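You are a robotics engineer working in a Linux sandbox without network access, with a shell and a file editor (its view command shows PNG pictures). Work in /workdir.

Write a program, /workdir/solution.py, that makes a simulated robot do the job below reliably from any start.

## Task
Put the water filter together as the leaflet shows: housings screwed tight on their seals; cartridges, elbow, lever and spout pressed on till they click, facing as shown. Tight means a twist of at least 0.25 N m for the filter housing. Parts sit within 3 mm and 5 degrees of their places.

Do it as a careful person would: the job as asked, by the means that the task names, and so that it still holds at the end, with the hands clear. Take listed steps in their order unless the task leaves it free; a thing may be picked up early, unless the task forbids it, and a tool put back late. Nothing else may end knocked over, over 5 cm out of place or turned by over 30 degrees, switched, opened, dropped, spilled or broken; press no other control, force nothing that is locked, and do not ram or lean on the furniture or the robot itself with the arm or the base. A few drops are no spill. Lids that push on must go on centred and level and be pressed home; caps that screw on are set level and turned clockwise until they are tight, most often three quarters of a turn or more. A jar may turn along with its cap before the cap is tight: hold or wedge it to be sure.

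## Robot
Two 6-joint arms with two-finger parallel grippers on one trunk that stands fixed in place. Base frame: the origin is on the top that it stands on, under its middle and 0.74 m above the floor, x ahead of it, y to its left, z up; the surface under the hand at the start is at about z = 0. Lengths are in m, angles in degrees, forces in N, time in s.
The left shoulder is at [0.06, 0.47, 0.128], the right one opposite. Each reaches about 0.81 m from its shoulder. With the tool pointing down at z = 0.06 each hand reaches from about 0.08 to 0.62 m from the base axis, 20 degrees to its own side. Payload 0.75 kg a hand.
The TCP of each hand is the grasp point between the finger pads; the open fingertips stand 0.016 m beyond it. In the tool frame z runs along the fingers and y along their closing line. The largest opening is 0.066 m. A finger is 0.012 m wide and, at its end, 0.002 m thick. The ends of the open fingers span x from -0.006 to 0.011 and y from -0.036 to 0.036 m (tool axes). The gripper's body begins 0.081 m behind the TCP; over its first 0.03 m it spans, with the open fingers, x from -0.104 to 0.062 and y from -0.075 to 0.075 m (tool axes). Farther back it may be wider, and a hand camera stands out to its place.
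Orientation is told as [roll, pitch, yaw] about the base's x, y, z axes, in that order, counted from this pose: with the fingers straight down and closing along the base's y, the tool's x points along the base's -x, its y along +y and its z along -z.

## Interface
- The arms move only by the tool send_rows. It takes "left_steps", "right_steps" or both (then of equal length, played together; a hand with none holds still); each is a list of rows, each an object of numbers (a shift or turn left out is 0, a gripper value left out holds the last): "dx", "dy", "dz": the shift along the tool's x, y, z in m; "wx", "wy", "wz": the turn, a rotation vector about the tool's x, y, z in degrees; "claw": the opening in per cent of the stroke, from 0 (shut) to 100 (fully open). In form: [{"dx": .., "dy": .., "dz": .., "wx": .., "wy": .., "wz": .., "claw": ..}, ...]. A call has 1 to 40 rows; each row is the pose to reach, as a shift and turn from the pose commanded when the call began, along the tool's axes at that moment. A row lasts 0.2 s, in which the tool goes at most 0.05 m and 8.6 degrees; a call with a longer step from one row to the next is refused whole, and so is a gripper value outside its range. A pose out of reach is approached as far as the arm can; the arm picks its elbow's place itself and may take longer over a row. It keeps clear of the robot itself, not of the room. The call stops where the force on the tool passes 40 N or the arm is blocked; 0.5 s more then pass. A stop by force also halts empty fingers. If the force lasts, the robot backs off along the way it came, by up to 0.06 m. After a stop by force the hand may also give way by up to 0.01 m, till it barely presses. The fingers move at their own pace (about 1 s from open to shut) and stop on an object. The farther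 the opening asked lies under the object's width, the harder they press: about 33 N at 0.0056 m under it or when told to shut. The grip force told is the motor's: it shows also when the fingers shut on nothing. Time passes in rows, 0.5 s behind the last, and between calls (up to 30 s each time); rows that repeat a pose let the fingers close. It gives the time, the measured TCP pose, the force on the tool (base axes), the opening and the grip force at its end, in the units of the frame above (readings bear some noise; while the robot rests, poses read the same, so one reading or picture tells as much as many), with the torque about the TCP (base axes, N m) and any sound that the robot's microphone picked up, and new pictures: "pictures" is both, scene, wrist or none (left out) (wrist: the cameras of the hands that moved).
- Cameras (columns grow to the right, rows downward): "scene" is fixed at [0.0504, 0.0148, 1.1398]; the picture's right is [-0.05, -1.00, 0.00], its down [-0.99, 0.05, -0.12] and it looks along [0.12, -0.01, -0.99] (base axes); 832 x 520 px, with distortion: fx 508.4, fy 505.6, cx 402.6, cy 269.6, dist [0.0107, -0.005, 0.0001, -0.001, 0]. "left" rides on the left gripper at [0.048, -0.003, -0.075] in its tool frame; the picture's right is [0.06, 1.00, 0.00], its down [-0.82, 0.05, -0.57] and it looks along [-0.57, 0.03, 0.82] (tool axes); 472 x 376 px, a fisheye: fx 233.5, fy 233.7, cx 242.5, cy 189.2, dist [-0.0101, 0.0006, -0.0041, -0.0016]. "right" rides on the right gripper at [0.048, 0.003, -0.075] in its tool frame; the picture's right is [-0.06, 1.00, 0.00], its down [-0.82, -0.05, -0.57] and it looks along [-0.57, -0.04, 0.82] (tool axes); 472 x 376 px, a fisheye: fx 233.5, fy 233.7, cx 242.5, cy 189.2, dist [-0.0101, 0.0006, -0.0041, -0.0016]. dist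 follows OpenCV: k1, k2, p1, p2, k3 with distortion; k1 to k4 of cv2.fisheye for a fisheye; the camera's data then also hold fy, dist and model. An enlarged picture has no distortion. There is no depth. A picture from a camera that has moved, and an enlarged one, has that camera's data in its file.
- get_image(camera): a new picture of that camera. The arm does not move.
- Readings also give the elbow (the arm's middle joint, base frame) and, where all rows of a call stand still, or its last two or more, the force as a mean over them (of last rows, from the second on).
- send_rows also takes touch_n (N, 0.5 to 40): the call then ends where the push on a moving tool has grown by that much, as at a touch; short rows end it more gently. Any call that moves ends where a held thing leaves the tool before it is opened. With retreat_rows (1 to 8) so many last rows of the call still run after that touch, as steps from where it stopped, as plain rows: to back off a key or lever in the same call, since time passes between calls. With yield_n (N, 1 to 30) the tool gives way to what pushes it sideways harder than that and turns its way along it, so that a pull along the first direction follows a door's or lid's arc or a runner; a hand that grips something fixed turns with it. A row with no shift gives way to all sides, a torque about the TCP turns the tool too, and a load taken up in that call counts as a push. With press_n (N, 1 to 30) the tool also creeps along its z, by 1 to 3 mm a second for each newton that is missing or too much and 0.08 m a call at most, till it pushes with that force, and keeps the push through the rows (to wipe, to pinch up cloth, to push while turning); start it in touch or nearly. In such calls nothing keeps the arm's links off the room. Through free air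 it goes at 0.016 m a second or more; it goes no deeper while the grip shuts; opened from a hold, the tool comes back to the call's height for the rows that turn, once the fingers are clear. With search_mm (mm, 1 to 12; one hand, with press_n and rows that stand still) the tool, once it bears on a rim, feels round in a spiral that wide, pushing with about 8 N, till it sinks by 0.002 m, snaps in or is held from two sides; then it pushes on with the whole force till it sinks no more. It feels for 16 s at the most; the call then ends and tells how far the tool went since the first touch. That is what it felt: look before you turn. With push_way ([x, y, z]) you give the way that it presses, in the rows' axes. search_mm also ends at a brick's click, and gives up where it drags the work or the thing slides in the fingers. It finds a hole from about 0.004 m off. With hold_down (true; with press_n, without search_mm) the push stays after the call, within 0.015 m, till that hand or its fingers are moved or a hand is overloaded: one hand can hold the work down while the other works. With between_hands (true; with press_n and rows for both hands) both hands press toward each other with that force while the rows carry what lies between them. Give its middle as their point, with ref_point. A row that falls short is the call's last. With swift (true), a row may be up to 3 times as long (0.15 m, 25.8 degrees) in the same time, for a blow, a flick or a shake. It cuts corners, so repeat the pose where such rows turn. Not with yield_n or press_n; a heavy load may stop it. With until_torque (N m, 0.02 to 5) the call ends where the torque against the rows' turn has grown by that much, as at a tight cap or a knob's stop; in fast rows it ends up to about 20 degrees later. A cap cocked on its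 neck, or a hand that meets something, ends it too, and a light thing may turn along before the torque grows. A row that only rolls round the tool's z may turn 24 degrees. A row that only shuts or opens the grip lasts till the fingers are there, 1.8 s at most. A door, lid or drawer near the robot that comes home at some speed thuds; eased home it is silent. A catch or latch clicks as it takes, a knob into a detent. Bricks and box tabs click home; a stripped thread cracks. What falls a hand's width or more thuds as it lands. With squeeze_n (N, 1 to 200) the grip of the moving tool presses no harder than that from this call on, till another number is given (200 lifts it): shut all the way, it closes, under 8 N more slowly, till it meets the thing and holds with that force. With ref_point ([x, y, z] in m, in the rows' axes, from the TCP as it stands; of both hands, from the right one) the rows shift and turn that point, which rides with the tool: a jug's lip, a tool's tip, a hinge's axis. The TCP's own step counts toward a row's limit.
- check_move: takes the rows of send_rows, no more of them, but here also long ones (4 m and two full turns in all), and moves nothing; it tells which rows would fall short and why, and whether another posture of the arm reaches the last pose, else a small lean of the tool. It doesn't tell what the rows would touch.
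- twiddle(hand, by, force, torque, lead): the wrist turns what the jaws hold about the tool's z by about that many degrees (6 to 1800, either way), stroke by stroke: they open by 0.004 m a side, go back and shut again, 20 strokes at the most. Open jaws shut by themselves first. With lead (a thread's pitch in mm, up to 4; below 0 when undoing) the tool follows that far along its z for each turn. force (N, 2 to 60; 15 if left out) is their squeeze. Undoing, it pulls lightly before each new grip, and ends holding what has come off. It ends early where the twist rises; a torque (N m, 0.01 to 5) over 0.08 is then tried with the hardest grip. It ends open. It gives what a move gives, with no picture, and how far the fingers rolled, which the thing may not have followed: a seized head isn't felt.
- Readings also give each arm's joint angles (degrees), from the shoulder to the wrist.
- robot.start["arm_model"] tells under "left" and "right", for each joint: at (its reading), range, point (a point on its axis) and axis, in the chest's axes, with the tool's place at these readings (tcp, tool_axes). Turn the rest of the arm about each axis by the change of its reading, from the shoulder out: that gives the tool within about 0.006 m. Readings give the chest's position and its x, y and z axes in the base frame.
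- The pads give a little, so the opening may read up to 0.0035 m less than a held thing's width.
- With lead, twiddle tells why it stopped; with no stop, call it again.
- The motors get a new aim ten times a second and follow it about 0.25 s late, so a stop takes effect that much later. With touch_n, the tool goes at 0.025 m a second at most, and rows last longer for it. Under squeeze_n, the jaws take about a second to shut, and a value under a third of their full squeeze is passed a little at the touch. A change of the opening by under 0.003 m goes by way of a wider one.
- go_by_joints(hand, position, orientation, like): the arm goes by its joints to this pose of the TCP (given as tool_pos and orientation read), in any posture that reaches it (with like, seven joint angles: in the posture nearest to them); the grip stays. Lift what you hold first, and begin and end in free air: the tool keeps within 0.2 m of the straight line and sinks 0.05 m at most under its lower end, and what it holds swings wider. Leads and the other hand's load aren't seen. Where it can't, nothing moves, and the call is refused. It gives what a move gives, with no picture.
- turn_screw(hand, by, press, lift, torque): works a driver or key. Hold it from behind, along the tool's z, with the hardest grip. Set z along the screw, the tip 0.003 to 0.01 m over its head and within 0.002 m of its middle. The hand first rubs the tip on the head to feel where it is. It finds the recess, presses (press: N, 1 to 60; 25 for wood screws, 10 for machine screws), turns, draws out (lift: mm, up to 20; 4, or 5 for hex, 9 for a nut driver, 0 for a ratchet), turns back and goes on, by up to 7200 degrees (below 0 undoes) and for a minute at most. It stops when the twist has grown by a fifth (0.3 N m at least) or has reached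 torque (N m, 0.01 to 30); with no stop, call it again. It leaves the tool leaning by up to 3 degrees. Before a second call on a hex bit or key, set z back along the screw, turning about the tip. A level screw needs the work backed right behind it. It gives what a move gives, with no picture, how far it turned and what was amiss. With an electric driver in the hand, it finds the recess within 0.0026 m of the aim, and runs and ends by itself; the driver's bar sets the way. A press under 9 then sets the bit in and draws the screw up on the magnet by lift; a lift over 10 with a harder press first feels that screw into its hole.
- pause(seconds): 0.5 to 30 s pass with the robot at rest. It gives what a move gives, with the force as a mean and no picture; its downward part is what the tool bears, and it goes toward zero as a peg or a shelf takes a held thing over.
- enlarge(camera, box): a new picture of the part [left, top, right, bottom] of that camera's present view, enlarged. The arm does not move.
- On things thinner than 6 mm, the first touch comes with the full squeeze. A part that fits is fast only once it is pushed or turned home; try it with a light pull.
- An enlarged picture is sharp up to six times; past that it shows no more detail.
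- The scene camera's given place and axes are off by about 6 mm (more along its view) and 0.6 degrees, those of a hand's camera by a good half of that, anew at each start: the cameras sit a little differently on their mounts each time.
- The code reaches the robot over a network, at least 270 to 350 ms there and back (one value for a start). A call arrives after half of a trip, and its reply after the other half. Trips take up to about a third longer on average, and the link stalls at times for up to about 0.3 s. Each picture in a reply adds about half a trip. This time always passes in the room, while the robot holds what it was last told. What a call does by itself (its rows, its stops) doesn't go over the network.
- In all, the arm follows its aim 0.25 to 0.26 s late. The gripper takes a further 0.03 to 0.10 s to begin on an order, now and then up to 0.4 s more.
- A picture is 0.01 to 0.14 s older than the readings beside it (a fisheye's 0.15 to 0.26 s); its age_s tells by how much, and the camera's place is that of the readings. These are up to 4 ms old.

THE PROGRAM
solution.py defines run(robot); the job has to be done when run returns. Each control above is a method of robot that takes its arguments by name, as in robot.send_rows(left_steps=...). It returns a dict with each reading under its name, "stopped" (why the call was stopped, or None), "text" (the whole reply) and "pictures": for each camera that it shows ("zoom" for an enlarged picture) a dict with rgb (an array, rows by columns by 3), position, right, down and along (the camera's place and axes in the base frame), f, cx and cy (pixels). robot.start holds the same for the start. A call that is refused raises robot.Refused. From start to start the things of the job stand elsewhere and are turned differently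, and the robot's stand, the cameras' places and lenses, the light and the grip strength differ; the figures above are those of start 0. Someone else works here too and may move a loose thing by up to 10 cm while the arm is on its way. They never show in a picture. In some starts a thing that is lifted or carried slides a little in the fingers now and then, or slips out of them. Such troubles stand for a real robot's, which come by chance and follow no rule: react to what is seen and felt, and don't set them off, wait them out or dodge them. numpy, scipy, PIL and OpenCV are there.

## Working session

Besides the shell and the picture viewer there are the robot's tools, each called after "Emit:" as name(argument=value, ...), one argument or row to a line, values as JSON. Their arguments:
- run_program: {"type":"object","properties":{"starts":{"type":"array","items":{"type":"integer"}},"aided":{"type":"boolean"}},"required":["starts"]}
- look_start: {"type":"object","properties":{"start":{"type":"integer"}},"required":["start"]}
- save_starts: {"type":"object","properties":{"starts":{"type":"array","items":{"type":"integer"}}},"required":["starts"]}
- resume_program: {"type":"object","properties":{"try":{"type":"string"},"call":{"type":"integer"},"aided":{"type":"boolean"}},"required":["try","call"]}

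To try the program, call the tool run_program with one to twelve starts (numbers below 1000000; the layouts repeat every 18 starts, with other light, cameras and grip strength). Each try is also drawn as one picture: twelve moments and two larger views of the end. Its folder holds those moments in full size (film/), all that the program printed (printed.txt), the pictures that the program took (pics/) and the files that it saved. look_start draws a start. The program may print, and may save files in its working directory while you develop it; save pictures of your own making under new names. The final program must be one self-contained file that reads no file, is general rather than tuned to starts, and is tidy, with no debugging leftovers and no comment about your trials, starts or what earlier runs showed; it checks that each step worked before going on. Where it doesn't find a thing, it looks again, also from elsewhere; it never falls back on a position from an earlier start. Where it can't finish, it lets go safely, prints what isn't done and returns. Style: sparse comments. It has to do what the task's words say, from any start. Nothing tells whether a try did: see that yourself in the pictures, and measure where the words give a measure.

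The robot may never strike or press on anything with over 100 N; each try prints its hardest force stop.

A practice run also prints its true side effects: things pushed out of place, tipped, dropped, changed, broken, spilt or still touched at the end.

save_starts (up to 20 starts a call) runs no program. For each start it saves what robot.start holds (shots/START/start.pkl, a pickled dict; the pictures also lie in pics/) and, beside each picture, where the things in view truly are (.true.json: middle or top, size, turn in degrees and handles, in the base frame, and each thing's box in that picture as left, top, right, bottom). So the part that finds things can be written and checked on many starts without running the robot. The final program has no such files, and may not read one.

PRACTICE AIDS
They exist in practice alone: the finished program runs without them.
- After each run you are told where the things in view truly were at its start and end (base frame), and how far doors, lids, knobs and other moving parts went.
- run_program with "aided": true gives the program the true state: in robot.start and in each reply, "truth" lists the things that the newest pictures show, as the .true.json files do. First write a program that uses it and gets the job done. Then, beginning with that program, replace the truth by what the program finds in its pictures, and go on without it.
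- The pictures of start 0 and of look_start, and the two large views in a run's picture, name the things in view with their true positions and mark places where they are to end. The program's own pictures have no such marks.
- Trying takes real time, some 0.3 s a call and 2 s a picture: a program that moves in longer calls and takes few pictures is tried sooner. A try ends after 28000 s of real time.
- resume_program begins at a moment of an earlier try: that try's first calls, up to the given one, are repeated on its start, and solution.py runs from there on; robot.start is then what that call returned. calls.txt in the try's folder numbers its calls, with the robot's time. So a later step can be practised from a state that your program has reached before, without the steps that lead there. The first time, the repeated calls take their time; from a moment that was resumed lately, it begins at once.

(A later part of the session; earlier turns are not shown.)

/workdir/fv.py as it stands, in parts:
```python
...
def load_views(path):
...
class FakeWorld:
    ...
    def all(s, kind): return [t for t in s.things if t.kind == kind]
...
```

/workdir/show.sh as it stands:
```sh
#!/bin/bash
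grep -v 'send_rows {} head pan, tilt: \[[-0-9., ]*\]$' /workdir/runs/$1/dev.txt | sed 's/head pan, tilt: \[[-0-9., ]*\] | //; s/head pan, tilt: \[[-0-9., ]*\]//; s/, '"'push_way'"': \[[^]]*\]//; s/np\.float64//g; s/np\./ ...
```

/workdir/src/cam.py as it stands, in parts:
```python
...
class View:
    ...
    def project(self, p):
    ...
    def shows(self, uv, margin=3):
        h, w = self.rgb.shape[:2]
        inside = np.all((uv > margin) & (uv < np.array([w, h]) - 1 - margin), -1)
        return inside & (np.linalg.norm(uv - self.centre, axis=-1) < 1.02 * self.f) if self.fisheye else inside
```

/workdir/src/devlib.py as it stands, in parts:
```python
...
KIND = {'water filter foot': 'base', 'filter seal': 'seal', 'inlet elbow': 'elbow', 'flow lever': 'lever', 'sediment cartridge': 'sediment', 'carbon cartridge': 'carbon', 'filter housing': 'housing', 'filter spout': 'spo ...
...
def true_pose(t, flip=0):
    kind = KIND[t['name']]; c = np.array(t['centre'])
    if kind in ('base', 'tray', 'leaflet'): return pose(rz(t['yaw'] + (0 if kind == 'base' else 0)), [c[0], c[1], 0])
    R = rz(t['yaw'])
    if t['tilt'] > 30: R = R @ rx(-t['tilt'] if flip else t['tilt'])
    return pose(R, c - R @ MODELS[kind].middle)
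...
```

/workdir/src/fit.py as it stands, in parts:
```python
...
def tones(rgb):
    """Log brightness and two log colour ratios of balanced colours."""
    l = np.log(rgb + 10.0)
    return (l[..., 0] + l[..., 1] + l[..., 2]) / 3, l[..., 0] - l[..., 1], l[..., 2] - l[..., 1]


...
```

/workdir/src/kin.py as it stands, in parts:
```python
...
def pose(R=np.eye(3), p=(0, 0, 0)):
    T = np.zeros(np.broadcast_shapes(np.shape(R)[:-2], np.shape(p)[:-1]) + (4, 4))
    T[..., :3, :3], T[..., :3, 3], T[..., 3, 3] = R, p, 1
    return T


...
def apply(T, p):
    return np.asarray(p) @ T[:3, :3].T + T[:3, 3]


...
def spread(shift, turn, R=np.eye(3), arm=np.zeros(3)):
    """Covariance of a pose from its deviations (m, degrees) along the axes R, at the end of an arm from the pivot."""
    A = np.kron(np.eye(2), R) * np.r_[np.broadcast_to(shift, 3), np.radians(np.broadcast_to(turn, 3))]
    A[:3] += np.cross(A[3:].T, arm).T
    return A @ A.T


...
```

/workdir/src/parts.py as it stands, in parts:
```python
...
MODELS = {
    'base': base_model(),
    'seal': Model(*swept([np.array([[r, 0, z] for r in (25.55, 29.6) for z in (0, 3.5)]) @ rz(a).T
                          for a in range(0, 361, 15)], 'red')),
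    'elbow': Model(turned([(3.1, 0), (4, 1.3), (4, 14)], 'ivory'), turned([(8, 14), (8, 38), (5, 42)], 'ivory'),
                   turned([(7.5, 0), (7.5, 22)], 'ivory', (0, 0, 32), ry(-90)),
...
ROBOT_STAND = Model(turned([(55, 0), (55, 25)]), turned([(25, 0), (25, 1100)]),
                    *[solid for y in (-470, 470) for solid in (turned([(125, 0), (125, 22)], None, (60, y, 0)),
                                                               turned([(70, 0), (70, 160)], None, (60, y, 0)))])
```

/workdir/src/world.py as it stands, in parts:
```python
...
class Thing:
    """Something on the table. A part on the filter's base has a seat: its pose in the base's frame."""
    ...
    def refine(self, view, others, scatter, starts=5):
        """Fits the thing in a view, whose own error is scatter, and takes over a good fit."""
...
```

```bash
cd /workdir && cat src/job.py
```

```text
# ---- The job

class Step:
    """A part's seat in the base's frame (mm), and how far above it the part first meets the base."""

    def __init__(self, name, kind, seat, entry):
        self.name, self.kind, self.seat, self.entry = name, kind, pose(p=np.array(seat) / 1000), entry / 1000
        self.thing, self.presses = None, 0


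STEPS = (('first seal', 'seal', (-50, 30, 32), 16), ('second seal', 'seal', (50, 30, 32), 16),
         ('elbow', 'elbow', (-72, -47, 34), 14), ('lever', 'lever', (72, -47, 40.5), 9.5),
         ('sediment cartridge', 'sediment', (-50, 30, 48), 12), ('carbon cartridge', 'carbon', (50, 30, 48), 12),
         ('first housing', 'housing', (-50, 30, 36), 112), ('second housing', 'housing', (50, 30, 36), 112),
         ('spout', 'spout', (0, -47, 34), 14))
PITCH, TIGHT = 0.003, 0.4


class Job:
    def __init__(self, world):
        self.world, self.last = world, None

    def miss(self, thing):
        if thing.seat is None:
            self.world.things.remove(thing)
            self.world.refuted.append((thing.kind, thing.middle))
        raise Trouble('the %s is not where it was' % thing.kind)

    def grasp(self, move):
        """Closes a hand on a part, after two looks on the way in; tells the pose that the hand went for."""
        world, thing, grasps = self.world, move.thing, GRASPS[move.thing.kind]
        arm, T = world.arms[move.side], tool_at(move.side, move.pick[0])
        world.spot, self.last = thing.middle, move
        world.park(world.other(arm))
        if arm.reading.width < STROKE - 0.003:
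            arm.claw(STROKE)
        arm.travel(move.pick[3])
        for distance in (0.03, 0):
            view, others = world.zoom(world.look(arm.side), thing.corners, 25), world.scenery(thing)
            thing.doubt = spread([0.006, 0.006, 0.002], [2, 2, 6])
            fit = thing.refine(view, others, spread(0.0006, 0.3))
            note('  sight', thing.kind, round(fit.score, 2), round(fit.count), pg(fit.miss), truth_of(thing)); snap('sight', view, world, thing)  #dev
            if not fit.good:
                self.miss(thing)
            if thing.seat is not None:
                thing.seat = inv(world.calibration.base()) @ thing.T
            T = min(thing.T @ grasps.G[move.row], key=lambda option: np.linalg.norm(option - T))
            arm.slide(backed(T, distance), 0.3)
            arm.trim(backed(T, distance), within=0.0012)
            if distance:
                arm.claw(grasps.opening[move.row])
        if thing.kind == 'seal' and grasps.cost[move.row]:
            arm.slide(raised(T, -0.002), 0.1, 2)
        self.close(arm, thing, move.row)
        return arm, T

    def close(self, arm, thing, row):
        arm.claw(0)
        note('  width', mm(arm.reading.width))  #dev
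        if abs(arm.reading.width + 0.001 - GRASPS[thing.kind].width[row]) > 0.004:
            raise Trouble('the fingers missed the %s' % thing.kind)
        arm.held, arm.grip, arm.row = thing, inv(arm.T) @ thing.T, row
        arm.grip[1, 3] -= apply(arm.grip, arm.pinch)[1]

    def let_go(self, arm):
        thing = arm.held
        self.world.scenery()
        if thing.seat is not None:
            thing.seat = inv(self.world.calibration.base()) @ thing.T
        arm.held = None
        arm.claw(arm.reading.width + 0.022)

    def release(self, arm):
        self.let_go(arm)
        arm.slide(backed(arm.T, STAND_OFF), 0.4)

    def put_down(self, arm, move):
        goal = move.end.T
        arm.travel(move.place[1])
        if arm.held.kind in ROUND:
            goal = goal @ pose(rz(heading((inv(goal) @ arm.T @ arm.grip)[:, 0])))
        self.place(arm, raised(goal, 0.012))
        arm.slide(raised(goal, -0.002) @ inv(arm.grip), 0.12)
        arm.held.unsure = arm.held.kind not in ROUND
        self.release(arm)

    def bring(self, step):
        """Takes a part, by way of the table if need be, and holds it over its seat; tells the seat as it will go in."""
        world, yaws = self.world, (0,) if step.kind in ROUND else range(-180, 180, 30)
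        for _ in range(5):
            arm = next((arm for arm in world.arms.values() if arm.held), None)
            things = [arm.held] if arm else [thing for thing in world.all(step.kind) if thing.seat is None]
            seat, moves = raised(world.calibration.base() @ step.seat, 0.005 * (step.kind == 'seal')), []
            for thing in things:
                if thing.unsure and not inspect(world, thing):
                    raise Trouble('the %s is not where it was' % thing.kind)
                goals = [Stop(world, thing, seat @ pose(rz(a)), step.entry + 0.02, (1.5 + abs(a) / 180) * (a != 0)) for a in yaws]
                move = first_move(world, thing, goals)
                moves += [(move.cost + 9 * (move.end not in goals), len(moves), move.end in goals, move)] if move else []
            if not moves:
                raise Trouble('no %s can be brought to its place' % step.kind)
            _, _, direct, move = min(moves)
            note('PLAN', step.name, move.side, direct, round(move.cost, 2), 'row', move.row, 'lean %.0f %.0f' % tuple(angle_between(tool_at(move.side, q[0])[:3, 2], -Z) for q in (move.pick, move.place)), 'yaw %.0f' % heading((inv(seat) @ move.end.T)[:, 0]))  #dev
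            if not arm:
                arm, _ = self.grasp(move)
                arm.slide(raised(arm.T, 0.04), 0.4)
                world.refuted.clear()
                dev_drop(arm, step)  #dev
            world.park(world.other(arm))
            if direct:
                arm.travel(move.place[1])
                return arm, step.seat @ pose(rz(heading((inv(seat) @ move.end.T)[:, 0])))
            self.put_down(arm, move)
        raise Trouble('the %s does not come to lie in a useful way' % step.kind)

    def watch(self, arm, step):
        """Takes the other hand's camera to a side view of the work."""
        world, across, base = self.world, arm.T[:3, 1], self.world.calibration.base()
        points = apply(base @ step.seat, np.outer([0, 0.01, 0.03, 0.05], Z) + step.entry * Z)
        world.go_to_see(world.other(arm), np.vstack([points, points, apply(base, BASE_MARKS)]), (0.24, 0.4), (30, 75), [arm.held],
                      lambda q, eyes: 1 - np.abs(unit(eyes - points[0]) @ across))

    def behold(self, arm, thing, socket):
        """Enlarged views of a part at the base from both hands, and the pose of the base that they agree on."""
        world, (foot,) = self.world, self.world.all('base')
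        others, wide = world.scenery(foot), world.look(arm.side)
        views = [world.zoom(wide, np.vstack([thing.corners, socket]), 12)]
        world.calibration.loosen_base(0.001, 0.3)
        fit = world.sight_base([wide, *views])
        base, seen = wide.T @ fit.in_camera if fit.good else world.calibration.base(), fit.good
        anchor = fit  #dev
        if not world.parked(world.other(arm)):
            far = world.zoom(world.look(world.other(arm).side), np.vstack([thing.corners, foot.corners]), 5)
            anchor = Fit([far], foot.model, base, spread(0.003, 0.5), others)
            if anchor.score > 0.6:
                far.T = base @ inv(anchor.T) @ far.T
                views, seen = [far, *views], True
        note('  base %.2f/%d anchor %.2f/%d %s' % (fit.score, fit.count, anchor.score, anchor.count, pg(anchor.miss)))  #dev
        if not seen:
            raise Trouble('the base is not where it was')
        return views, base

    def measure(self, arm, socket, slip):
        """Finds the held part in the hand, where it may have slid by about slip; tells the pose of the base."""
        world, thing = self.world, arm.held
        views, base = self.behold(arm, thing, socket)
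        for wider in (1, 3):
            others, shift, turn = world.scenery(thing), wider * slip, wider * 1200 * slip
            thing.doubt = spread([shift, 0.001, shift], [turn / 3, turn, turn / 2], arm.T[:3, :3], thing.middle - apply(thing.T, arm.pinch))
            old = thing.T  #dev
            fits = [thing.refine(view, others, spread(0.0005, 0.3), 5 * wider) for view in views]
            note('  measure', ['%.2f/%d' % (f.score, f.count) for f in fits], pg(gap(thing.T, old, old[:3, 3])), truth_of(thing))  #dev
            if all(fit.good for fit in fits if fit.count > 20):
                break
        for k, view in enumerate(views): snap('measure%d' % k, view, world, thing, *world.all('base'))  #dev
        if not any(fit.good for fit in fits):
            raise Trouble('the %s cannot be made out in the hand' % thing.kind)
        arm.grip = inv(arm.T) @ thing.T
        return base

    def place(self, arm, T, speed=0.3):
        arm.slide(T @ inv(arm.grip), speed)
        arm.trim(T @ inv(arm.grip), T[:3, 3])

    def off(self, arm, T):
        return gap(arm.T @ arm.grip, T, T[:3, 3])

    def insert(self, arm, seat, entry, depth, hovering=False):
        """Leads the held part's lower end a little way in; tells its seat as the cameras saw it."""
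        world, thing = self.world, arm.held
        socket = apply(world.calibration.base() @ seat, rz(np.arange(0, 360, 90)) @ [thing.model.half[0] + 0.003, 0, entry])
        for offset in [0 * X, 0 * X, *(rz(np.arange(0, 720, 144)) @ X * 0.0018)]:
            for _ in range(3):
                goal = self.measure(arm, socket, 0.002 if hovering else 0.0035) @ seat
                if thing.kind in ROUND:
                    goal = goal @ pose(rz(heading((inv(goal) @ thing.T)[:, 0])))
                aim = pose(p=offset) @ goal
                close, hovering = hovering and np.linalg.norm(self.off(arm, aim)[:2]) < 0.004, True
                self.place(arm, raised(aim, entry + 0.005), 0.2)
                if close:
                    break
            note('  hover', pg(self.off(arm, goal)))  #dev
            arm.slide(raised(aim, entry - depth) @ inv(arm.grip), 0.12)
            note('  lowered', pg(self.off(arm, goal)), force_of(arm), world.sounds)  #dev
            if self.off(arm, goal)[2] < entry - depth / 2:
                return goal
            arm.slide(raised(aim, entry + 0.006) @ inv(arm.grip), 0.2)
        raise Trouble('the %s does not go in' % thing.kind)

    def check(self, arm, step):
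        """Measures how far a part that was let go stands above its seat (m), and how it is turned (degrees)."""
        world, thing = self.world, step.thing
        views, base = self.behold(arm, thing, thing.corners)
        others = world.scenery(thing)
        thing.T = base @ raised(step.seat, thing.seat[2, 3] - step.seat[2, 3]) @ pose(rz(heading(thing.seat[:, 0])))
        thing.doubt = spread([0.0008, 0.0008, 0.003], [3, 3, 4] if step.kind == 'seal' else [1, 1, 4], arm=thing.middle - thing.T[:3, 3])
        fits = [thing.refine(view, others, spread(0.0006, 0.3)) for view in views]
        thing.seat = inv(base) @ thing.T
        low = apply(inv(step.seat) @ thing.seat, thing.model.corners[thing.model.corners[:, 2] < 0.0001])[:, 2].max()
        note('  check', step.name, ['%.2f/%d' % (f.score, f.count) for f in fits], mm(low), 'tilt %.1f yaw %.1f' % (angle_between(thing.seat[:3, 2], Z), heading(thing.seat[:, 0])), true_seat(thing))  #dev
        for k, view in enumerate(views): snap('check%d' % k, view, world, thing)  #dev
        if not any(fit.good for fit in fits):
            thing.seat = None
            self.miss(thing)
        return low, 0 if step.kind in ROUND else heading(thing.seat[:, 0])

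    def redo(self, step, why):
        step.thing.seat, step.thing.unsure = None, step.kind == 'seal'
        raise Trouble('the %s %s' % (step.kind, why))

    def lay_seal(self, step, arm, goal):
        if arm:
            arm.slide(raised(goal, 0.002) @ inv(arm.grip), 0.12)
            self.release(arm)
        else:
            arm = self.world.arms[self.last.side]
            self.world.go_to_see(arm, step.thing.corners[::10], (0.17, 0.25), (15, 45), [step.thing])
        if self.check(arm, step)[0] > 0.004:
            self.redo(step, 'is stuck on the neck')

    def align(self, step):
        """Turns a part that is loose in its socket to face the right way, and keeps hold of it."""
        world, thing = self.world, step.thing
        for _ in range(8):
            world.scenery()
            yaw = 0 if step.kind in ROUND else heading(thing.seat[:, 0])
            stroke = Stroke(world, thing, -yaw)
            note('STROKE', stroke.side, stroke.row, round(stroke.angle), round(stroke.cost, 1))  #dev
            arm, _ = self.grasp(stroke)
            last, pivot = abs(stroke.angle + yaw) < 0.1, apply(thing.T, arm.pinch * Z)
            angle = -heading(thing.seat[:, 0]) if last and yaw else stroke.angle
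            arm.swing(arm.T, pivot, (0, angle), speed=0.4)
            if last:
                facing = world.calibration.base()[:3, :3] if yaw else rz(heading(thing.T[:, 0]))
                return arm, pose(facing, [*pivot[:2], step.seat[2, 3]])
            self.release(arm)
        raise Trouble('the %s cannot be turned round' % step.kind)

    def press_on(self, step, arm, goal):
        """Presses straight down, harder and harder, till the part clicks."""
        world = self.world
        if arm and abs(heading(step.thing.seat[:, 0])) > 1:
            self.release(arm)
            self.check(arm, step)
            arm = None
        if not arm:
            arm, goal = self.align(step)
        aim, point, step.presses = raised(goal, -0.001), apply(goal, arm.pinch), step.presses + 1
        for force in (2, 5, 8, 12, 16, 20, 24):
            if world.sounds[-1:] == ['snap']:
                break
            arm.follow(posture_near(arm.side, aim @ inv(arm.grip), arm.q)[None], 0.12, force)
            off = gap(arm.T @ arm.grip, goal, point)
            note('  press', force, pg(self.off(arm, goal)), force_of(arm), world.sounds)  #dev
            aim = nudged(aim, -0.6 * off * [1, 1, 0, 1, 1, 1], point)
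            if off[2] < -0.006:
                break
        self.release(arm)
        height, yaw = self.check(arm, step)
        if world.sounds[-1:] != ['snap']:
            if step.presses % 2:
                raise Trouble('the %s has not clicked' % step.kind)
            self.redo(step, 'does not click')
        if abs(yaw) > 3.5:
            self.redo(step, 'faces the wrong way')

    def screw_on(self, step, arm, goal):
        """Turns a housing clockwise, stroke by stroke, till the wrist feels it tight."""
        world, thing, turned, sunk = self.world, step.thing, 0, 0
        if arm:
            arm.slide(raised(goal, 0.006) @ inv(arm.grip), 0.12, 2)
            note('  down', pg(self.off(arm, goal)), force_of(arm), world.sounds)  #dev
            self.release(arm)
            self.check(arm, step)
        world.scenery()
        stroke = Stroke(world, thing, -300)
        note('STROKE', stroke.side, stroke.row, round(stroke.angle), round(stroke.cost, 1))  #dev
        arm, start = self.grasp(stroke)
        upright, pivot = thing.T, apply(thing.T, arm.pinch)
        while True:
            at, angle, firm, before = raised(start, -sunk), 0, 0, arm.T[2, 3]
            while angle > stroke.angle and firm < 2:
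                near = firm or sunk - angle * PITCH / 360 > 0.012
                end, options = (angle - 10, {}) if near else (stroke.angle, {'until_torque': 0.35})
                reply = arm.swing(at, pivot, (angle, end), PITCH / 360, speed=0.8, push=3, **options)
                while reply['stopped'] or firm == 0 and end == stroke.angle and reply[arm.side + '_wrist_torque'][2] > TIGHT:
                    end = -((-heading((arm.T @ inv(at))[:, 0]) + 20) % 360 - 20) - 10
                    note('  stop', reply['stopped'], round(end), force_of(arm))  #dev
                    reply = arm.swing(at, pivot, (end + 10, end), PITCH / 360, speed=0.5, push=3)
                angle, firm = end, firm + 1 if reply[arm.side + '_wrist_torque'][2] > TIGHT else 0
                note('  turn', round(turned - angle), mm(sunk + before - arm.T[2, 3]), force_of(arm), world.sounds)  #dev
            turned, sunk = turned - angle, sunk + before - arm.T[2, 3]
            if firm or turned > 1600 or turned > 450 and sunk < 0.0015:
                break
            self.let_go(arm)
            arm.swing(raised(start, -sunk), pivot, (angle, 0))
            arm.trim(raised(start, -sunk), within=0.0012)
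            thing.T = raised(upright, -sunk)
            self.close(arm, thing, stroke.row)
        arm.follow(arm.q[None], 0.5)
        self.release(arm)
        height, _ = self.check(arm, step)
        if height > 0.0075 and not firm:
            self.redo(step, 'has not caught the thread')
        if height > 0.003 or not firm:
            raise Trouble('the housing is not tight on its seal')

    def mount(self, step):
        world, arm, goal = self.world, None, None
        if not step.thing or step.thing.seat is None:
            arm, seat = self.bring(step)
            step.thing, world.spot = arm.held, arm.T[:3, 3]
            self.watch(arm, step)
            world.sounds.clear()
            if step.kind == 'housing':
                goal = self.insert(arm, seat, step.entry, 0.014)
                self.place(arm, raised(goal, 0.03))
                goal = self.insert(arm, seat, 0.016, 0.006, True)
            else:
                goal = self.insert(arm, seat, step.entry, 0.007)
            step.thing.seat = seat
        {'seal': self.lay_seal, 'housing': self.screw_on}.get(step.kind, self.press_on)(step, arm, goal)

    def retreat(self, arm):
        """Gets a hand clear of things: up with what it carries, else back with open fingers."""
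        world = self.world
        if arm.held and arm.held.seat is not None:
            self.let_go(arm)
        elif not arm.held and arm.reading.width < STROKE - 0.003:
            arm.claw(arm.reading.width + 0.022)
        for way in (0, 0.04, 0.075, 0.11, 0.14):
            path = straight(arm.side, arm.q, raised(arm.T, way) if arm.held else backed(arm.T, way))
            if np.isfinite(strain(path)).all() and clearance(arm.side, path[-1], arm.balls(), world.obstacles(arm)) > 0.025:
                return way and arm.follow(path[1:], 0.3)

    def do(self, step):
        """Carries a step through; after a mishap it gets clear, looks at everything again and goes on from there."""
        world = self.world
        for attempt in range(8):
            try:
                if attempt:
                    for arm in world.arms.values():
                        self.retreat(arm)
                    for arm in world.arms.values():
                        world.park(arm)
                    take_stock(world, [world.spot, world.calibration.base()[:3, 3]])
                return self.mount(step)
            except Trouble as trouble:
                print('%s: %s' % (step.name, trouble))
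                note('TROUBLE', trouble)  #dev
                if self.last:
                    world.spoilt[self.last.side, self.last.thing.kind][self.last.row] += 1 + attempt
        raise Trouble('the %s failed too often' % step.name)

    def prepare(self):
        world = self.world
        for arm in world.arms.values():
            world.park(arm)
        find_base(world)
        for arm in world.arms.values():
            world.park(world.other(arm))
            world.calibrate(arm)
        take_stock(world)
        world.begun = True

    def clear(self):
        """Lays down what is held and takes the hands away."""
        world = self.world
        for arm in world.arms.values():
            try:
                self.retreat(arm)
                if arm.held:
                    here = Stop(world, arm.held, arm.held.T)
                    here.keep_to(arm)
                    moves = [Move(arm.held, here, Stop(world, arm.held, T, wary=False)) for T in free_spots(world, arm.held, 60)]
                    for move in sorted((move for move in moves if move.cost < np.inf), key=lambda move: move.cost)[:1]:
                        self.put_down(arm, move)
                world.park(arm)
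            except Trouble as trouble:
                print('The %s hand is not clear: %s' % (arm.side, trouble))


def run(robot):
    job, steps = Job(World(robot)), [Step(*step) for step in STEPS]
    steps = dev_steps(steps)  #dev
    try:
        job.prepare()
        while steps:
            job.do(steps[0])
            note('DONE', steps[0].name)  #dev
            steps.pop(0)
    except Trouble as trouble:
        print('Stopped: %s. Not done: %s.' % (trouble, ', '.join(step.name for step in steps)))
    job.clear()
```

```bash
cd /workdir && cat src/devlib.py src/exp.py src/exp1.py; cat dev.py fv.py t22.py mont.py
```

```text
import pickle, time, os, sys
KIND = {'water filter foot': 'base', 'filter seal': 'seal', 'inlet elbow': 'elbow', 'flow lever': 'lever', 'sediment cartridge': 'sediment', 'carbon cartridge': 'carbon', 'filter housing': 'housing', 'filter spout': 'spout', 'grey cartridge tray': 'tray', 'grey housing tray': 'tray', 'filter leaflet': 'leaflet'}
def overlay(view, items, scale=1, crop=None, col=(0, 255, 0), others=()):
    im = cv2.resize(view.rgb, None, fx=scale, fy=scale, interpolation=cv2.INTER_CUBIC)
    allp = [np.zeros((0, 2))]
    for k, (model, T) in enumerate(items):
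        p, uv, n, a, b = contour(view, model, T, [it for j, it in enumerate(items) if j != k] + list(others))
        allp.append(uv)
        for u in uv:
            cv2.circle(im, tuple(np.round(((u + 0.5) * scale - 0.5) * 8).astype(int)), 5, col, -1, cv2.LINE_AA, 3)
    if crop is not None:
        uv = np.vstack(allp)
        if len(uv):
            lo = np.maximum(0, (uv.min(0) - crop) * scale).astype(int); hi = ((uv.max(0) + crop) * scale).astype(int)
            im = im[lo[1]:hi[1], lo[0]:hi[0]]
    return im
def true_pose(t, flip=0):
    kind = KIND[t['name']]; c = np.array(t['centre'])
    if kind in ('base', 'tray', 'leaflet'): return pose(rz(t['yaw'] + (0 if kind == 'base' else 0)), [c[0], c[1], 0])
    R = rz(t['yaw'])
    if t['tilt'] > 30: R = R @ rx(-t['tilt'] if flip else t['tilt'])
    return pose(R, c - R @ MODELS[kind].middle)
def mm(v): return np.round(np.asarray(v) * 1000, 1).tolist()
def dg(v): return np.round(np.degrees(v), 1).tolist()
def pg(g): return '%s %s' % (mm(g[:3]), dg(g[3:]))
class Recorder:
    def __init__(self, robot):
        self.robot, self.start, self.Refused, self.n, self.truth = robot, robot.start, robot.Refused, 0, {}
        self.seen, self.known = [], {}; self.f = open('log.pkl', 'wb'); self.log = open('dev.txt', 'w'); self.keep('start', {}, robot.start)
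    def say(self, *a):
        print('[%d %.0fs]' % (self.n - 1, self.t), *a, file=self.log, flush=True)
    def keep(self, name, args, r):
        d = {k: v for k, v in r.items() if k not in ('pictures', 'arm_model')}; d['pics'] = {}
        self.t = r.get('t', getattr(self, 't', 0))
        for c, p in (r.get('pictures') or {}).items():
            n = 'p%04d_%s.png' % (self.n, c); cv2.imwrite(n, p['rgb'][..., ::-1], [cv2.IMWRITE_PNG_COMPRESSION, 1])
            d['pics'][c] = dict({k: v for k, v in p.items() if k != 'rgb'}, file=n)
        if r.get('pictures') and r.get('truth'):
            self.seen = r['truth']
            for t in self.seen:
                same = [k for k, o in self.known.items() if k[0] == t['name'] and o not in self.seen]
                two = t['name'] in ('filter seal', 'filter housing'); same.sort(key=lambda k: np.linalg.norm(np.subtract(self.known[k]['centre'], t['centre'])))
                have = sum(k[0] == t['name'] for k in self.known)
                if t in self.known.values(): continue
                self.known[same[0] if same and (have > two or np.linalg.norm(np.subtract(self.known[same[0]]['centre'], t['centre'])) < 0.02) else (t['name'], have)] = t
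        d.update(call=name, args=args, cpu=time.process_time()); pickle.dump(d, self.f); self.f.flush(); self.n += 1; self.last = r
        if 'left_wrist_force' in r: self.forces = r
        if name in ('send_rows', 'twiddle', 'go_by_joints'):
            extra = [l for l in r['text'].split('\n') if not l.startswith(('t:', 'left_', 'right_', 'chest', 'left joints', 'right joints', 'truth', 'picture', 'head pan', 'stops so far')) and l.strip()]
            if extra: self.say(name, {k: v for k, v in args.items() if 'steps' not in k}, ' | '.join(extra)[:420])
    def __getattr__(self, name):
        def call(**args):
            r = getattr(self.robot, name)(**args); self.keep(name, args, r); return r
        return call


def nearest_truth(thing):
    ts = [t for t in REC.known.values() if KIND[t['name']] == thing.kind]
    return min(ts, key=lambda t: np.linalg.norm(thing.middle - t['centre'])) if ts else None
def truth_of(thing):
    t = nearest_truth(thing)
    return 'not seen' if not t else 'est-true %s yaw %.1f/%.0f tilt %.1f/%d' % (mm(thing.middle - t['centre']), heading(thing.T[:, 0]), t['yaw'], angle_between(thing.T[:3, 2], Z), t['tilt'])
def true_seat(thing):
    t = nearest_truth(thing); b = [t for t in REC.seen if KIND[t['name']] == 'base']
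    if not t or not b: return 'not seen'
    return 'TRUE mid %s yaw %.0f tilt %d' % (mm(apply(inv(true_pose(b[0])), t['centre'])), (t['yaw'] - b[0]['yaw'] + 180) % 360 - 180, t['tilt'])
def force_of(arm): return 'F %s T %s' % (np.round(REC.forces[arm.side + '_wrist_force']).astype(int).tolist(), REC.forces[arm.side + '_wrist_torque'])
def note(*a): REC.say(*a)
def snap(tag, view, world, *things):
    cv2.imwrite('o%04d_%s.jpg' % (REC.n, tag), overlay(view, [(t.model, t.T) for t in things], others=[(t.model, t.T) for t in world.things if t not in things])[..., ::-1])

def keep_views(world, views):
    pickle.dump(([(v.rgb, world.gains[v.side], v.side, v.T, v.f, v.fy, v.centre, v.fisheye, v.k, [T for m, T in v.blockers]) for v in views], [(t.kind, t.T, t.seat) for t in world.things], list(REC.known.values())), open('views%04d.pkl' % REC.n, 'wb'))
def dev_drop(arm, step): pass
def dev_steps(steps): return steps
main = run
def run(robot):
    global REC
    REC = R = Recorder(robot)
    try:
        main(R)
    except Exception:
        import traceback; R.say(traceback.format_exc()); print(traceback.format_exc()[-500:])
    R.say('END cpu', time.process_time())
def dev_steps(steps): return []
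_prep = Job.prepare
def _p(self):
    _prep(self)
    note('STOCK', ' '.join('%s %s' % (t.kind[:4], '-' if t.kind == 'rails' or not nearest_truth(t) else '%.0f' % (1000 * np.linalg.norm((t.middle - nearest_truth(t)['centre'])[:2]))) for t in self.world.things))
Job.prepare = _p
import json, pickle, glob, sys, os, time
ALL = 'kin cam solid parts fit calib arm grasp world plan find job'
for f in os.environ.get('MODS', ALL).split():
    if os.path.exists(f'/workdir/src/{f}.py'): exec(compile(open(f'/workdir/src/{f}.py').read(), f'/workdir/src/{f}.py', 'exec'))
exec(open('/workdir/src/devlib.py').read())
def shot(i): return pickle.load(open(f'/workdir/shots/{i}/start.pkl', 'rb'))
def truth(i):
    th = {}
    for c in ['scene', 'left', 'right']:
        for t in json.load(open(f'/workdir/shots/{i}/pics/000_{c}.true.json'))['things']:
            th[(t['name'], tuple(t['centre']))] = t
    return list(th.values())
def load_log(d):
    out = []
    with open(f'/workdir/runs/{d}/log.pkl', 'rb') as f:
        while True:
            try: out.append(pickle.load(f))
            except Exception: return out
def load_pic(d, p):
    return dict(p, rgb=cv2.imread(f'/workdir/runs/{d}/' + p['file'])[..., ::-1].copy())
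def grid(ims, n, size=None):
    if size: ims = [fitto(i, *size) for i in ims]
    H = max(i.shape[0] for i in ims); W = max(i.shape[1] for i in ims)
    ims = [np.pad(i, ((0, H - i.shape[0]), (0, W - i.shape[1]), (0, 0))) for i in ims]
    while len(ims) % n: ims.append(np.zeros_like(ims[0]))
    return np.vstack([np.hstack(ims[k:k + n]) for k in range(0, len(ims), n)])
def save(im, n='a'): cv2.imwrite(f'/workdir/tmp/{n}.png', np.ascontiguousarray(im[..., ::-1]))
np.set_printoptions(precision=4, suppress=True, linewidth=170)
def fitto(im, w, h):
    s = min(w / im.shape[1], h / im.shape[0])
    return cv2.resize(im, None, fx=s, fy=s, interpolation=cv2.INTER_AREA if s < 1 else cv2.INTER_CUBIC)
# offline helpers for the survey views
from dev import *
def note(*a):
    if VERBOSE: print(*a)
VERBOSE = True
def snap(*a): pass
def keep_views(*a): pass
def load_views(path):
    raw, things, truth = pickle.load(open(path, 'rb'))
    views = []
    for rgb, gain, side, T, f, fy, centre, fisheye, k, bl in raw:
        v = View.__new__(View)
        v.rgb, v.side, v.T, v.f, v.fy, v.centre, v.fisheye, v.k = rgb, side, T, f, fy, centre, fisheye, k
        if fisheye: g = balance(rgb, gain)
        v.image = rgb.astype(np.float32) * np.float32(g)
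        ms = [hand_model(0.066)], [hand_model(0.066), FOREARM, UPPER_ARM]
        ms = ms[0] + ms[1] if side == 'left' else ms[1] + ms[0]
        v.blockers = list(zip(ms, bl)); views.append(v)
    return views, things, truth
class FakeWorld:
    def __init__(s, things):
        s.things = []; s.refuted = []; s.walls = (0.56, 0.58); s.arms = {}
        for kind, T, seat in things:
            t = Thing(kind, T); t.seat = seat; s.things.append(t)
    def all(s, kind): return [t for t in s.things if t.kind == kind]
    def scenery(s, *without): return [(t.model, t.T) for t in s.things if t not in without]
def truth_of(thing):
    ts = [t for t in TRUTH if KIND[t['name']] == thing.kind]
    if not ts: return 'not seen'
    t = min(ts, key=lambda t: np.linalg.norm(thing.middle - t['centre']))
    return 'est-true %s yaw %.1f/%.0f tilt %.1f/%d' % (mm(thing.middle - t['centre']), heading(thing.T[:, 0]), t['yaw'], angle_between(thing.T[:3, 2], Z), t['tilt'])
class Stub:
    class Refused(Exception): pass
def log_views(run, upto=10**6):
    log = load_log(run); r = Stub(); r.start = log[0]; w = World(r); out = []; truth = {}
    for n, d in enumerate(log[:upto + 1]):
        for side in SHOULDER:
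            if side + '_tool_pos' in d: w.readings[side] = Reading(side, d)
        if n and d['pics']:
            (c, p), = d['pics'].items(); p = load_pic(run, p); side = d['args']['camera']
            if c != 'zoom': w.gains[side] = balance(p['rgb'], w.gains.get(side))
            out.append(w.view(p, side))
        if d['pics']:
            for t in d.get('truth') or []: truth[t['name'], tuple(t['centre'])] = t
    return w, out, list(truth.values())
import fv, dev
from fv import *
files = sorted(glob.glob('runs/017_*/views*.pkl')) + ['runs/016_start0/views0046.pkl', 'runs/016_start1/views0046.pkl', 'runs/016_start2/views0048.pkl']
files = [f for f in files if '26' not in f[:17]]
part = int(sys.argv[1]); rec = []
dev.note = lambda *a: rec.append(a); dev.truth_of = truth_of
for p in files[part::2]:
    views, things, truth = load_views(p); fv.TRUTH = truth; w = FakeWorld(things); line = p[5:16]; t00 = time.time()
    find_walls(w, views); sv = Survey(w, views, spread(0.004, 0.7)); line += ' %s' % np.round(w.walls, 2)
    for kind in [k for k in WANTED if k != 'base']:
        t0 = time.time(); del rec[:]; sv.find(kind, RESTS[kind], 0.5); line += ' | ' + kind[:4]
        for th in w.all(kind):
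            ts = [t for t in truth if KIND[t['name']] == kind]
            err = min([np.linalg.norm((th.middle - t['centre'])[:2]) for t in ts] or [9]) * 1000
            line += ' %s%.0f %.2f%s' % ('' if err < 20 else 'BAD', err, th.quality, '?' * int(th.unsure))
        if len(w.all(kind)) < WANTED[kind]: line += ' MISSING'
        line += ' %.0fs' % (time.time() - t0)
    print(line, 'rails' * len(w.all('rails')), '%.0fs' % (time.time() - t00), flush=True)
import sys,cv2,numpy as np
n=int(sys.argv[1]); s=int(sys.argv[2]); ims=[cv2.imread(f) for f in sys.argv[3:]]
ims=[cv2.resize(i,None,fx=s/max(i.shape[:2]),fy=s/max(i.shape[:2]),interpolation=cv2.INTER_AREA) if max(i.shape[:2])!=s else i for i in ims]
H=max(i.shape[0] for i in ims); W=max(i.shape[1] for i in ims)
ims=[np.pad(i,((0,H-i.shape[0]),(0,W-i.shape[1]),(0,0))) for i in ims]
while len(ims)%n: ims.append(0*ims[0])
cv2.imwrite('/workdir/tmp/a.png',np.vstack([np.hstack(ims[k:k+n]) for k in range(0,len(ims),n)]))
```

```bash
cd /workdir && ls runs/018_start22 | grep -v '^p0' | tr '\n' ' '; ./show.sh 018_start22 | grep -E 'inspect|rank (carbon|lever)' | cut -c1-220 | head -40
```

```text
calls.txt dev.txt film film.png log.pkl o0066_inspect.jpg o0076_inspect.jpg o0099_inspect.jpg o0126_inspect.jpg o0161_inspect.jpg o0170_inspect.jpg o0208_inspect.jpg o0218_inspect.jpg o0227_inspect.jpg pics printed.txt solution.py views0056.pkl views0087.pkl views0117.pkl views0152.pkl views0199.pkl [55 139s]   rank carbon [] []
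[55 139s]   rank carbon ['0.47/0.82','0.64/0.80','0.46/0.63','0.52/0.33','0.55/0.26'] (False,'est-true [-113.6,494.7,-0.9] yaw 6.6/107 tilt 2.8/0')
[55 139s]   rank lever [] []
[55 139s]   rank lever ['0.85/0.41','0.57/0.32','0.57/0.27','0.54/0.12','0.50/0.12'] (False,'est-true [0.3,-3.8,-0.5] yaw 161.6/163 tilt 0.0/0')
[55 139s]   rank lever ['0.82/0.38','0.54/0.27','0.54/0.26','0.51/0.22','0.50/0.20'] (False,'est-true [-3.0,-7.1,-0.5] yaw -11.9/163 tilt 180.0/0')
[55 139s]   rank lever ['0.81/0.41','0.58/0.33','0.61/0.16','0.61/0.08','0.62/0.08'] (False,'est-true [0.3,-7.1,-0.5] yaw 161.6/163 tilt 0.0/0')
[65 182s]   inspect spout True est-true [1.5,-8.6,-1.7] yaw -93.9/-93 tilt 2.0/2
[75 213s]   inspect elbow True est-true [9.2,-10.3,2.0] yaw -176.7/-176 tilt 96.6/97
[86 237s]   rank lever [] []
[86 237s]   rank lever ['0.36/0.27','0.38/0.19','0.32/0.18','0.36/0.11','0.32/-0.14'] (True,'est-true [28.0,159.3,7.0] yaw 62.2/163 tilt 0.0/0')
[86 237s]   rank lever ['0.35/0.18','0.35/0.15','0.39/0.10','0.35/-0.14','0.33/-0.14'] (True,'est-true [53.2,146.8,4.6] yaw -161.1/163 tilt 180.0/0')
[86 237s]   rank lever ['0.85/0.63','0.62/0.54','0.51/0.49','0.52/0.14','0.71/-0.03'] (False,'est-true [1.6,-7.5,-1.1] yaw 161.9/163 tilt 0.8/0')
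[98 270s]   rank lever ['1.00/0.48'] (True,'est-true [1.6,-7.5,-0.2] yaw 161.9/163 tilt 0.8/0')
[98 270s]   rank lever ['0.95/0.46','0.74/0.33','0.81/0.32','0.63/0.20','0.69/0.19'] (True,'est-true [-0.1,-2.9,-0.4] yaw 161.6/163 tilt 0.0/0')
[98 270s]   inspect lever False est-true [1.6,-7.5,-1.1] yaw 161.9/163 tilt 0.8/0
[98 270s]   rank lever [] []
[98 270s]   rank lever ['0.36/0.27','0.38/0.19','0.32/0.18','0.36/0.11','0.32/-0.14'] (True,'est-true [28.0,159.3,7.0] yaw 62.2/163 tilt 0.0/0')
[98 270s]   rank lever ['0.35/0.18','0.35/0.15','0.39/0.10','0.35/-0.14','0.33/-0.14'] (True,'est-true [53.2,146.8,4.6] yaw -161.1/163 tilt 180.0/0')
[98 270s]   rank lever ['0.85/0.48','0.62/0.39','0.51/0.34','0.52/-0.01','0.71/-0.18'] (False,'est-true [1.6,-7.5,-1.1] yaw 161.9/163 tilt 0.8/0')
[116 310s]   rank carbon [] []
[116 310s]   rank carbon ['0.48/0.57','0.53/0.52','0.58/0.40','0.38/0.15','0.34/-0.01'] (False,'est-true [-54.9,476.6,-0.5] yaw 6.7/107 tilt 0.4/0')
[116 310s]   rank carbon ['0.60/0.29','0.58/0.28','0.44/0.23','0.43/0.23','0.42/0.20'] (False,'est-true [11.5,-50.0,-31.4] yaw -172.2/107 tilt 90.0/0')
[116 310s]   rank carbon ['0.45/0.47','0.39/0.38','0.47/0.27','0.40/0.19','0.42/0.15'] (False,'est-true [9.0,-5.3,1.2] yaw -5.7/107 tilt 0.1/0')
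[125 331s]   rank carbon ['1.00/0.41'] (True,'est-true [-53.4,473.7,-1.3] yaw 8.6/107 tilt 7.4/0')
[125 331s]   rank carbon ['0.28/0.51','0.38/0.46','0.64/0.43','0.42/0.38','0.24/0.03'] (True,'est-true [-59.3,475.0,-1.3] yaw 10.0/107 tilt 23.4/0')
[125 331s]   inspect carbon False est-true [-54.9,476.6,-0.5] yaw 6.7/107 tilt 0.4/0
[125 331s]   rank carbon [] []
[125 331s]   rank carbon ['0.53/0.52','0.48/0.42','0.58/0.40','0.38/0.15','0.34/-0.01'] (False,'est-true [9.7,-30.9,-2.1] yaw 2.3/107 tilt 3.9/0')
[125 331s]   rank carbon ['0.60/0.29','0.58/0.28','0.44/0.23','0.43/0.23','0.42/0.20'] (False,'est-true [11.5,-50.0,-31.4] yaw -172.2/107 tilt 90.0/0')
[125 331s]   rank carbon ['0.45/0.47','0.39/0.38','0.47/0.27','0.40/0.19','0.42/0.15'] (False,'est-true [9.0,-5.3,1.2] yaw -5.7/107 tilt 0.1/0')
[125 331s]   rank lever [] []
[125 331s]   rank lever ['0.93/0.41','0.56/0.29','0.57/0.29','0.53/0.28','0.54/0.14'] (False,'est-true [0.1,-6.7,-2.0] yaw 161.6/163 tilt 0.0/0')
[125 331s]   rank lever ['0.87/0.38','0.67/0.33','0.52/0.30','0.53/0.29','0.54/0.27'] (False,'est-true [-3.2,-6.7,-2.1] yaw -11.9/163 tilt 180.0/0')
[125 331s]   rank lever ['0.84/0.38','0.54/0.33','0.50/0.26','0.49/0.24','0.64/0.07'] (False,'est-true [0.1,-6.7,-2.0] yaw 161.6/163 tilt 0.0/0')
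[151 390s]   rank carbon [] []
[151 390s]   rank carbon ['0.39/0.65','0.38/0.47','0.38/0.42','0.38/0.09','0.38/-0.11'] (False,'est-true [-35.3,450.5,-1.1] yaw -2.8/107 tilt 4.6/0')
[151 390s]   rank carbon ['0.43/0.16','0.44/0.14','0.49/0.03','0.49/0.03','0.40/0.02'] (True,'est-true [-1.2,330.7,-22.4] yaw 178.8/107 tilt 90.0/0')
[151 390s]   rank carbon ['0.48/0.62','0.47/0.62','0.37/0.32','0.51/0.22','0.38/0.12'] (False,'est-true [0.3,-3.1,-2.0] yaw 3.1/107 tilt 0.2/0')
[160 415s]   rank carbon ['1.00/0.31'] (True,'est-true [-40.8,447.9,-1.6] yaw -2.0/107 tilt 23.7/0')
[160 415s]   rank carbon ['0.38/0.38','0.26/0.28','0.48/0.27','0.28/0.11'] (True,'est-true [-35.4,445.5,-3.9] yaw 3.2/107 tilt 20.4/0')
```

```bash
cd /workdir && cat > t23.py <<'E'
import fv, dev
from fv import *
# colours inside the true outlines of parts, in many views
import collections
for run in sorted(os.listdir('runs')):
    if not run.startswith(('016','017','018')): continue
    for p in sorted(glob.glob(f'runs/{run}/views*.pkl'))[:1]:
        views, things, truth = load_views(p)
        line = run[:12]
        for name in ('carbon cartridge', 'sediment cartridge', 'grey housing tray', 'flow lever'):
            ts = [t for t in truth if t['name'] == name]
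            if not ts: continue
            T = true_pose(ts[0]); vals = []
            for v in views:
                if v.fisheye: continue
                c = np.array(ts[0]['centre']) + (0.1*X if 'tray' in name else 0)
                uv = v.project(c[None])
                if v.shows(uv, 10).all():
                    u, w = uv[0].astype(int); px = np.median(v.image[w-3:w+4, u-3:u+4].reshape(-1,3), 0)
                    vals.append('%s%.1f,%.2f,%.2f' % (v.side[0], *tones(px)))
            line += '\n   ' + name[:6] + ' ' + ' '.join(vals[:6])
        print(line)
E
OMP_NUM_THREADS=1 python t23.py 2>&1 | grep -E 'start|carbon|grey' | cut -c1-150
```

```text
016_start0
   carbon 
   grey h 
016_start1
   carbon 
   grey h 
016_start2
   carbon 
   grey h 
017_start21
   carbon l3.4,0.05,-0.06
   grey h r3.7,-0.01,0.02 r4.5,-0.01,0.06
017_start23
   carbon l3.8,-0.02,0.07
   grey h r3.7,-0.03,0.03 r3.9,0.01,0.02 r4.5,-0.00,0.02 r4.5,-0.02,0.03
017_start24
   carbon l3.4,0.07,-0.02 r3.8,0.02,0.07 r3.7,0.01,0.06
   grey h r4.9,0.02,0.01 r4.7,0.07,0.01 r4.7,-0.01,0.04
017_start25
   carbon l3.6,0.08,-0.01 l4.1,-0.01,0.04
   grey h r4.6,-0.01,0.08 r4.6,-0.02,0.08
017_start26
   carbon l4.1,0.04,0.03 l3.8,0.02,0.00 l4.1,0.02,0.05
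   grey h l4.8,-0.03,0.08 r4.7,-0.02,0.06 r4.6,-0.01,0.06 r3.6,0.06,-0.00
017_start28
   carbon l3.6,0.02,0.04
   grey h r3.5,0.06,-0.02 r4.9,0.04,0.03 r4.5,-0.01,0.08
017_start29
   carbon l3.4,0.08,-0.01 r3.6,0.03,0.04
   grey h r4.6,0.06,0.01 r4.6,-0.01,0.06 r4.5,-0.00,0.06
017_start30
   carbon l3.4,0.06,-0.01 l3.4,0.09,-0.03 r3.6,0.03,0.02
   grey h r4.0,-0.00,0.08 r4.6,-0.02,0.09
017_start31
   carbon l3.9,0.02,-0.00
   grey h r3.0,-0.03,0.01 r4.4,-0.04,0.11 r4.5,-0.04,0.08
017_start32
   carbon l3.4,0.14,-0.09 l3.5,0.09,-0.06 r3.6,0.07,0.05 r3.6,0.05,0.01
   grey h r4.6,0.01,0.08 r4.6,0.01,0.05 r4.5,0.01,0.05
018_start22
   carbon l3.4,0.09,-0.11 r3.5,0.03,0.05
   grey h r4.5,-0.02,0.07
018_start25
   carbon l3.3,0.04,0.01 l3.9,0.01,0.01 r3.4,0.04,-0.05
   grey h r4.5,-0.04,0.06
018_start30
   carbon l3.3,0.07,-0.03 l3.4,0.02,-0.00
   grey h r4.5,-0.03,0.08
```

```bash
cd /workdir && cat > t24.py <<'E'
import fv, dev
from fv import *
fv.VERBOSE = False; dev.note = lambda *a: None
# fit scores of upright things, starting from the truth, over all zoomed views
out = {}
names = sys.argv[1].split(',')
for run in sorted(os.listdir('runs')):
    if not run.startswith(('017','018')): continue
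    line = run[:12]
    for p in sorted(glob.glob(f'runs/{run}/views*.pkl'))[:1]:
        views, things, truth = load_views(p)
        sc = [(t, true_pose(t)) for t in truth]
        for t, T in sc:
            kind = KIND[t['name']]
            if kind not in names or t['tilt'] > 20: continue
            others = [(MODELS[KIND[o['name']]], To) for o, To in sc if o is not t and (o['tilt'] < 20)] + [(ROBOT_STAND, pose())]
            line += ' | ' + kind[:4]
            for v in views:
                if v.fisheye or v.shows(v.project(apply(T, MODELS[kind].corners))).mean() < 0.7: continue
                th = Thing(kind, T); th.doubt = spread([0.008, 0.008, 0.002], [1, 1, 3])
                f = th.refine(v, others, spread(0.004, 0.7), 5)
                if f.count > 20:
                    line += ' %.2f' % f.score; out.setdefault(kind, []).append(f.score)
    print(line)
for k, v in out.items(): print(k, np.round(np.percentile(v, [0, 10, 25, 50, 90]), 2))
E
OMP_NUM_THREADS=1 python t24.py carbon,lever,housing 2>&1 | cut -c1-170
```

```text
017_start21 | leve 1.00 0.98 1.00 | carb 1.00 | hous 0.86 | hous 0.86 0.91 0.86 0.89
017_start22
017_start23 | leve 1.00 0.98 0.93 | carb 0.94 | hous 0.89 | hous 0.91
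017_start24 | leve 0.98 0.98 | carb 0.86 0.92 | hous 0.87 | hous 0.87 0.92
017_start25 | leve 0.98 0.98 0.96 | carb 0.62 0.91 | hous 0.81 0.89 0.83 | hous 0.88 0.87
017_start26 | leve 0.58 0.73 | carb 0.82 | hous 0.94 0.86 | hous 0.94 0.66
017_start27
017_start28 | leve 0.75 | carb 0.98 | hous 0.95 0.85 | hous 0.76 0.89
017_start29 | leve 0.89 0.98 | carb 0.70 | hous 0.87 0.87 | hous 0.86 0.90
017_start30 | leve 0.28 0.39 0.34 0.31 | carb 0.88 | hous 0.88 0.86 | hous 0.91
017_start31 | leve 0.97 | carb | hous 0.56 0.30 0.86 0.83 | hous 0.87
017_start32 | leve 0.89 0.95 | carb 0.71 0.85 0.90 | hous 0.94 0.95 | hous 0.93
018_start22 | leve 0.39 0.34 | carb 0.88 | hous 0.88 | hous 0.86
018_start25 | leve 0.81 1.00 | carb 0.94 | hous 0.74 | hous 0.86
018_start30 | leve 0.58 | carb 0.71 0.94 | hous | hous 0.84
lever [0.28 0.34 0.58 0.94 1.  ]
carbon [0.62 0.7  0.82 0.88 0.95]
housing [0.3  0.77 0.86 0.87 0.93]
```

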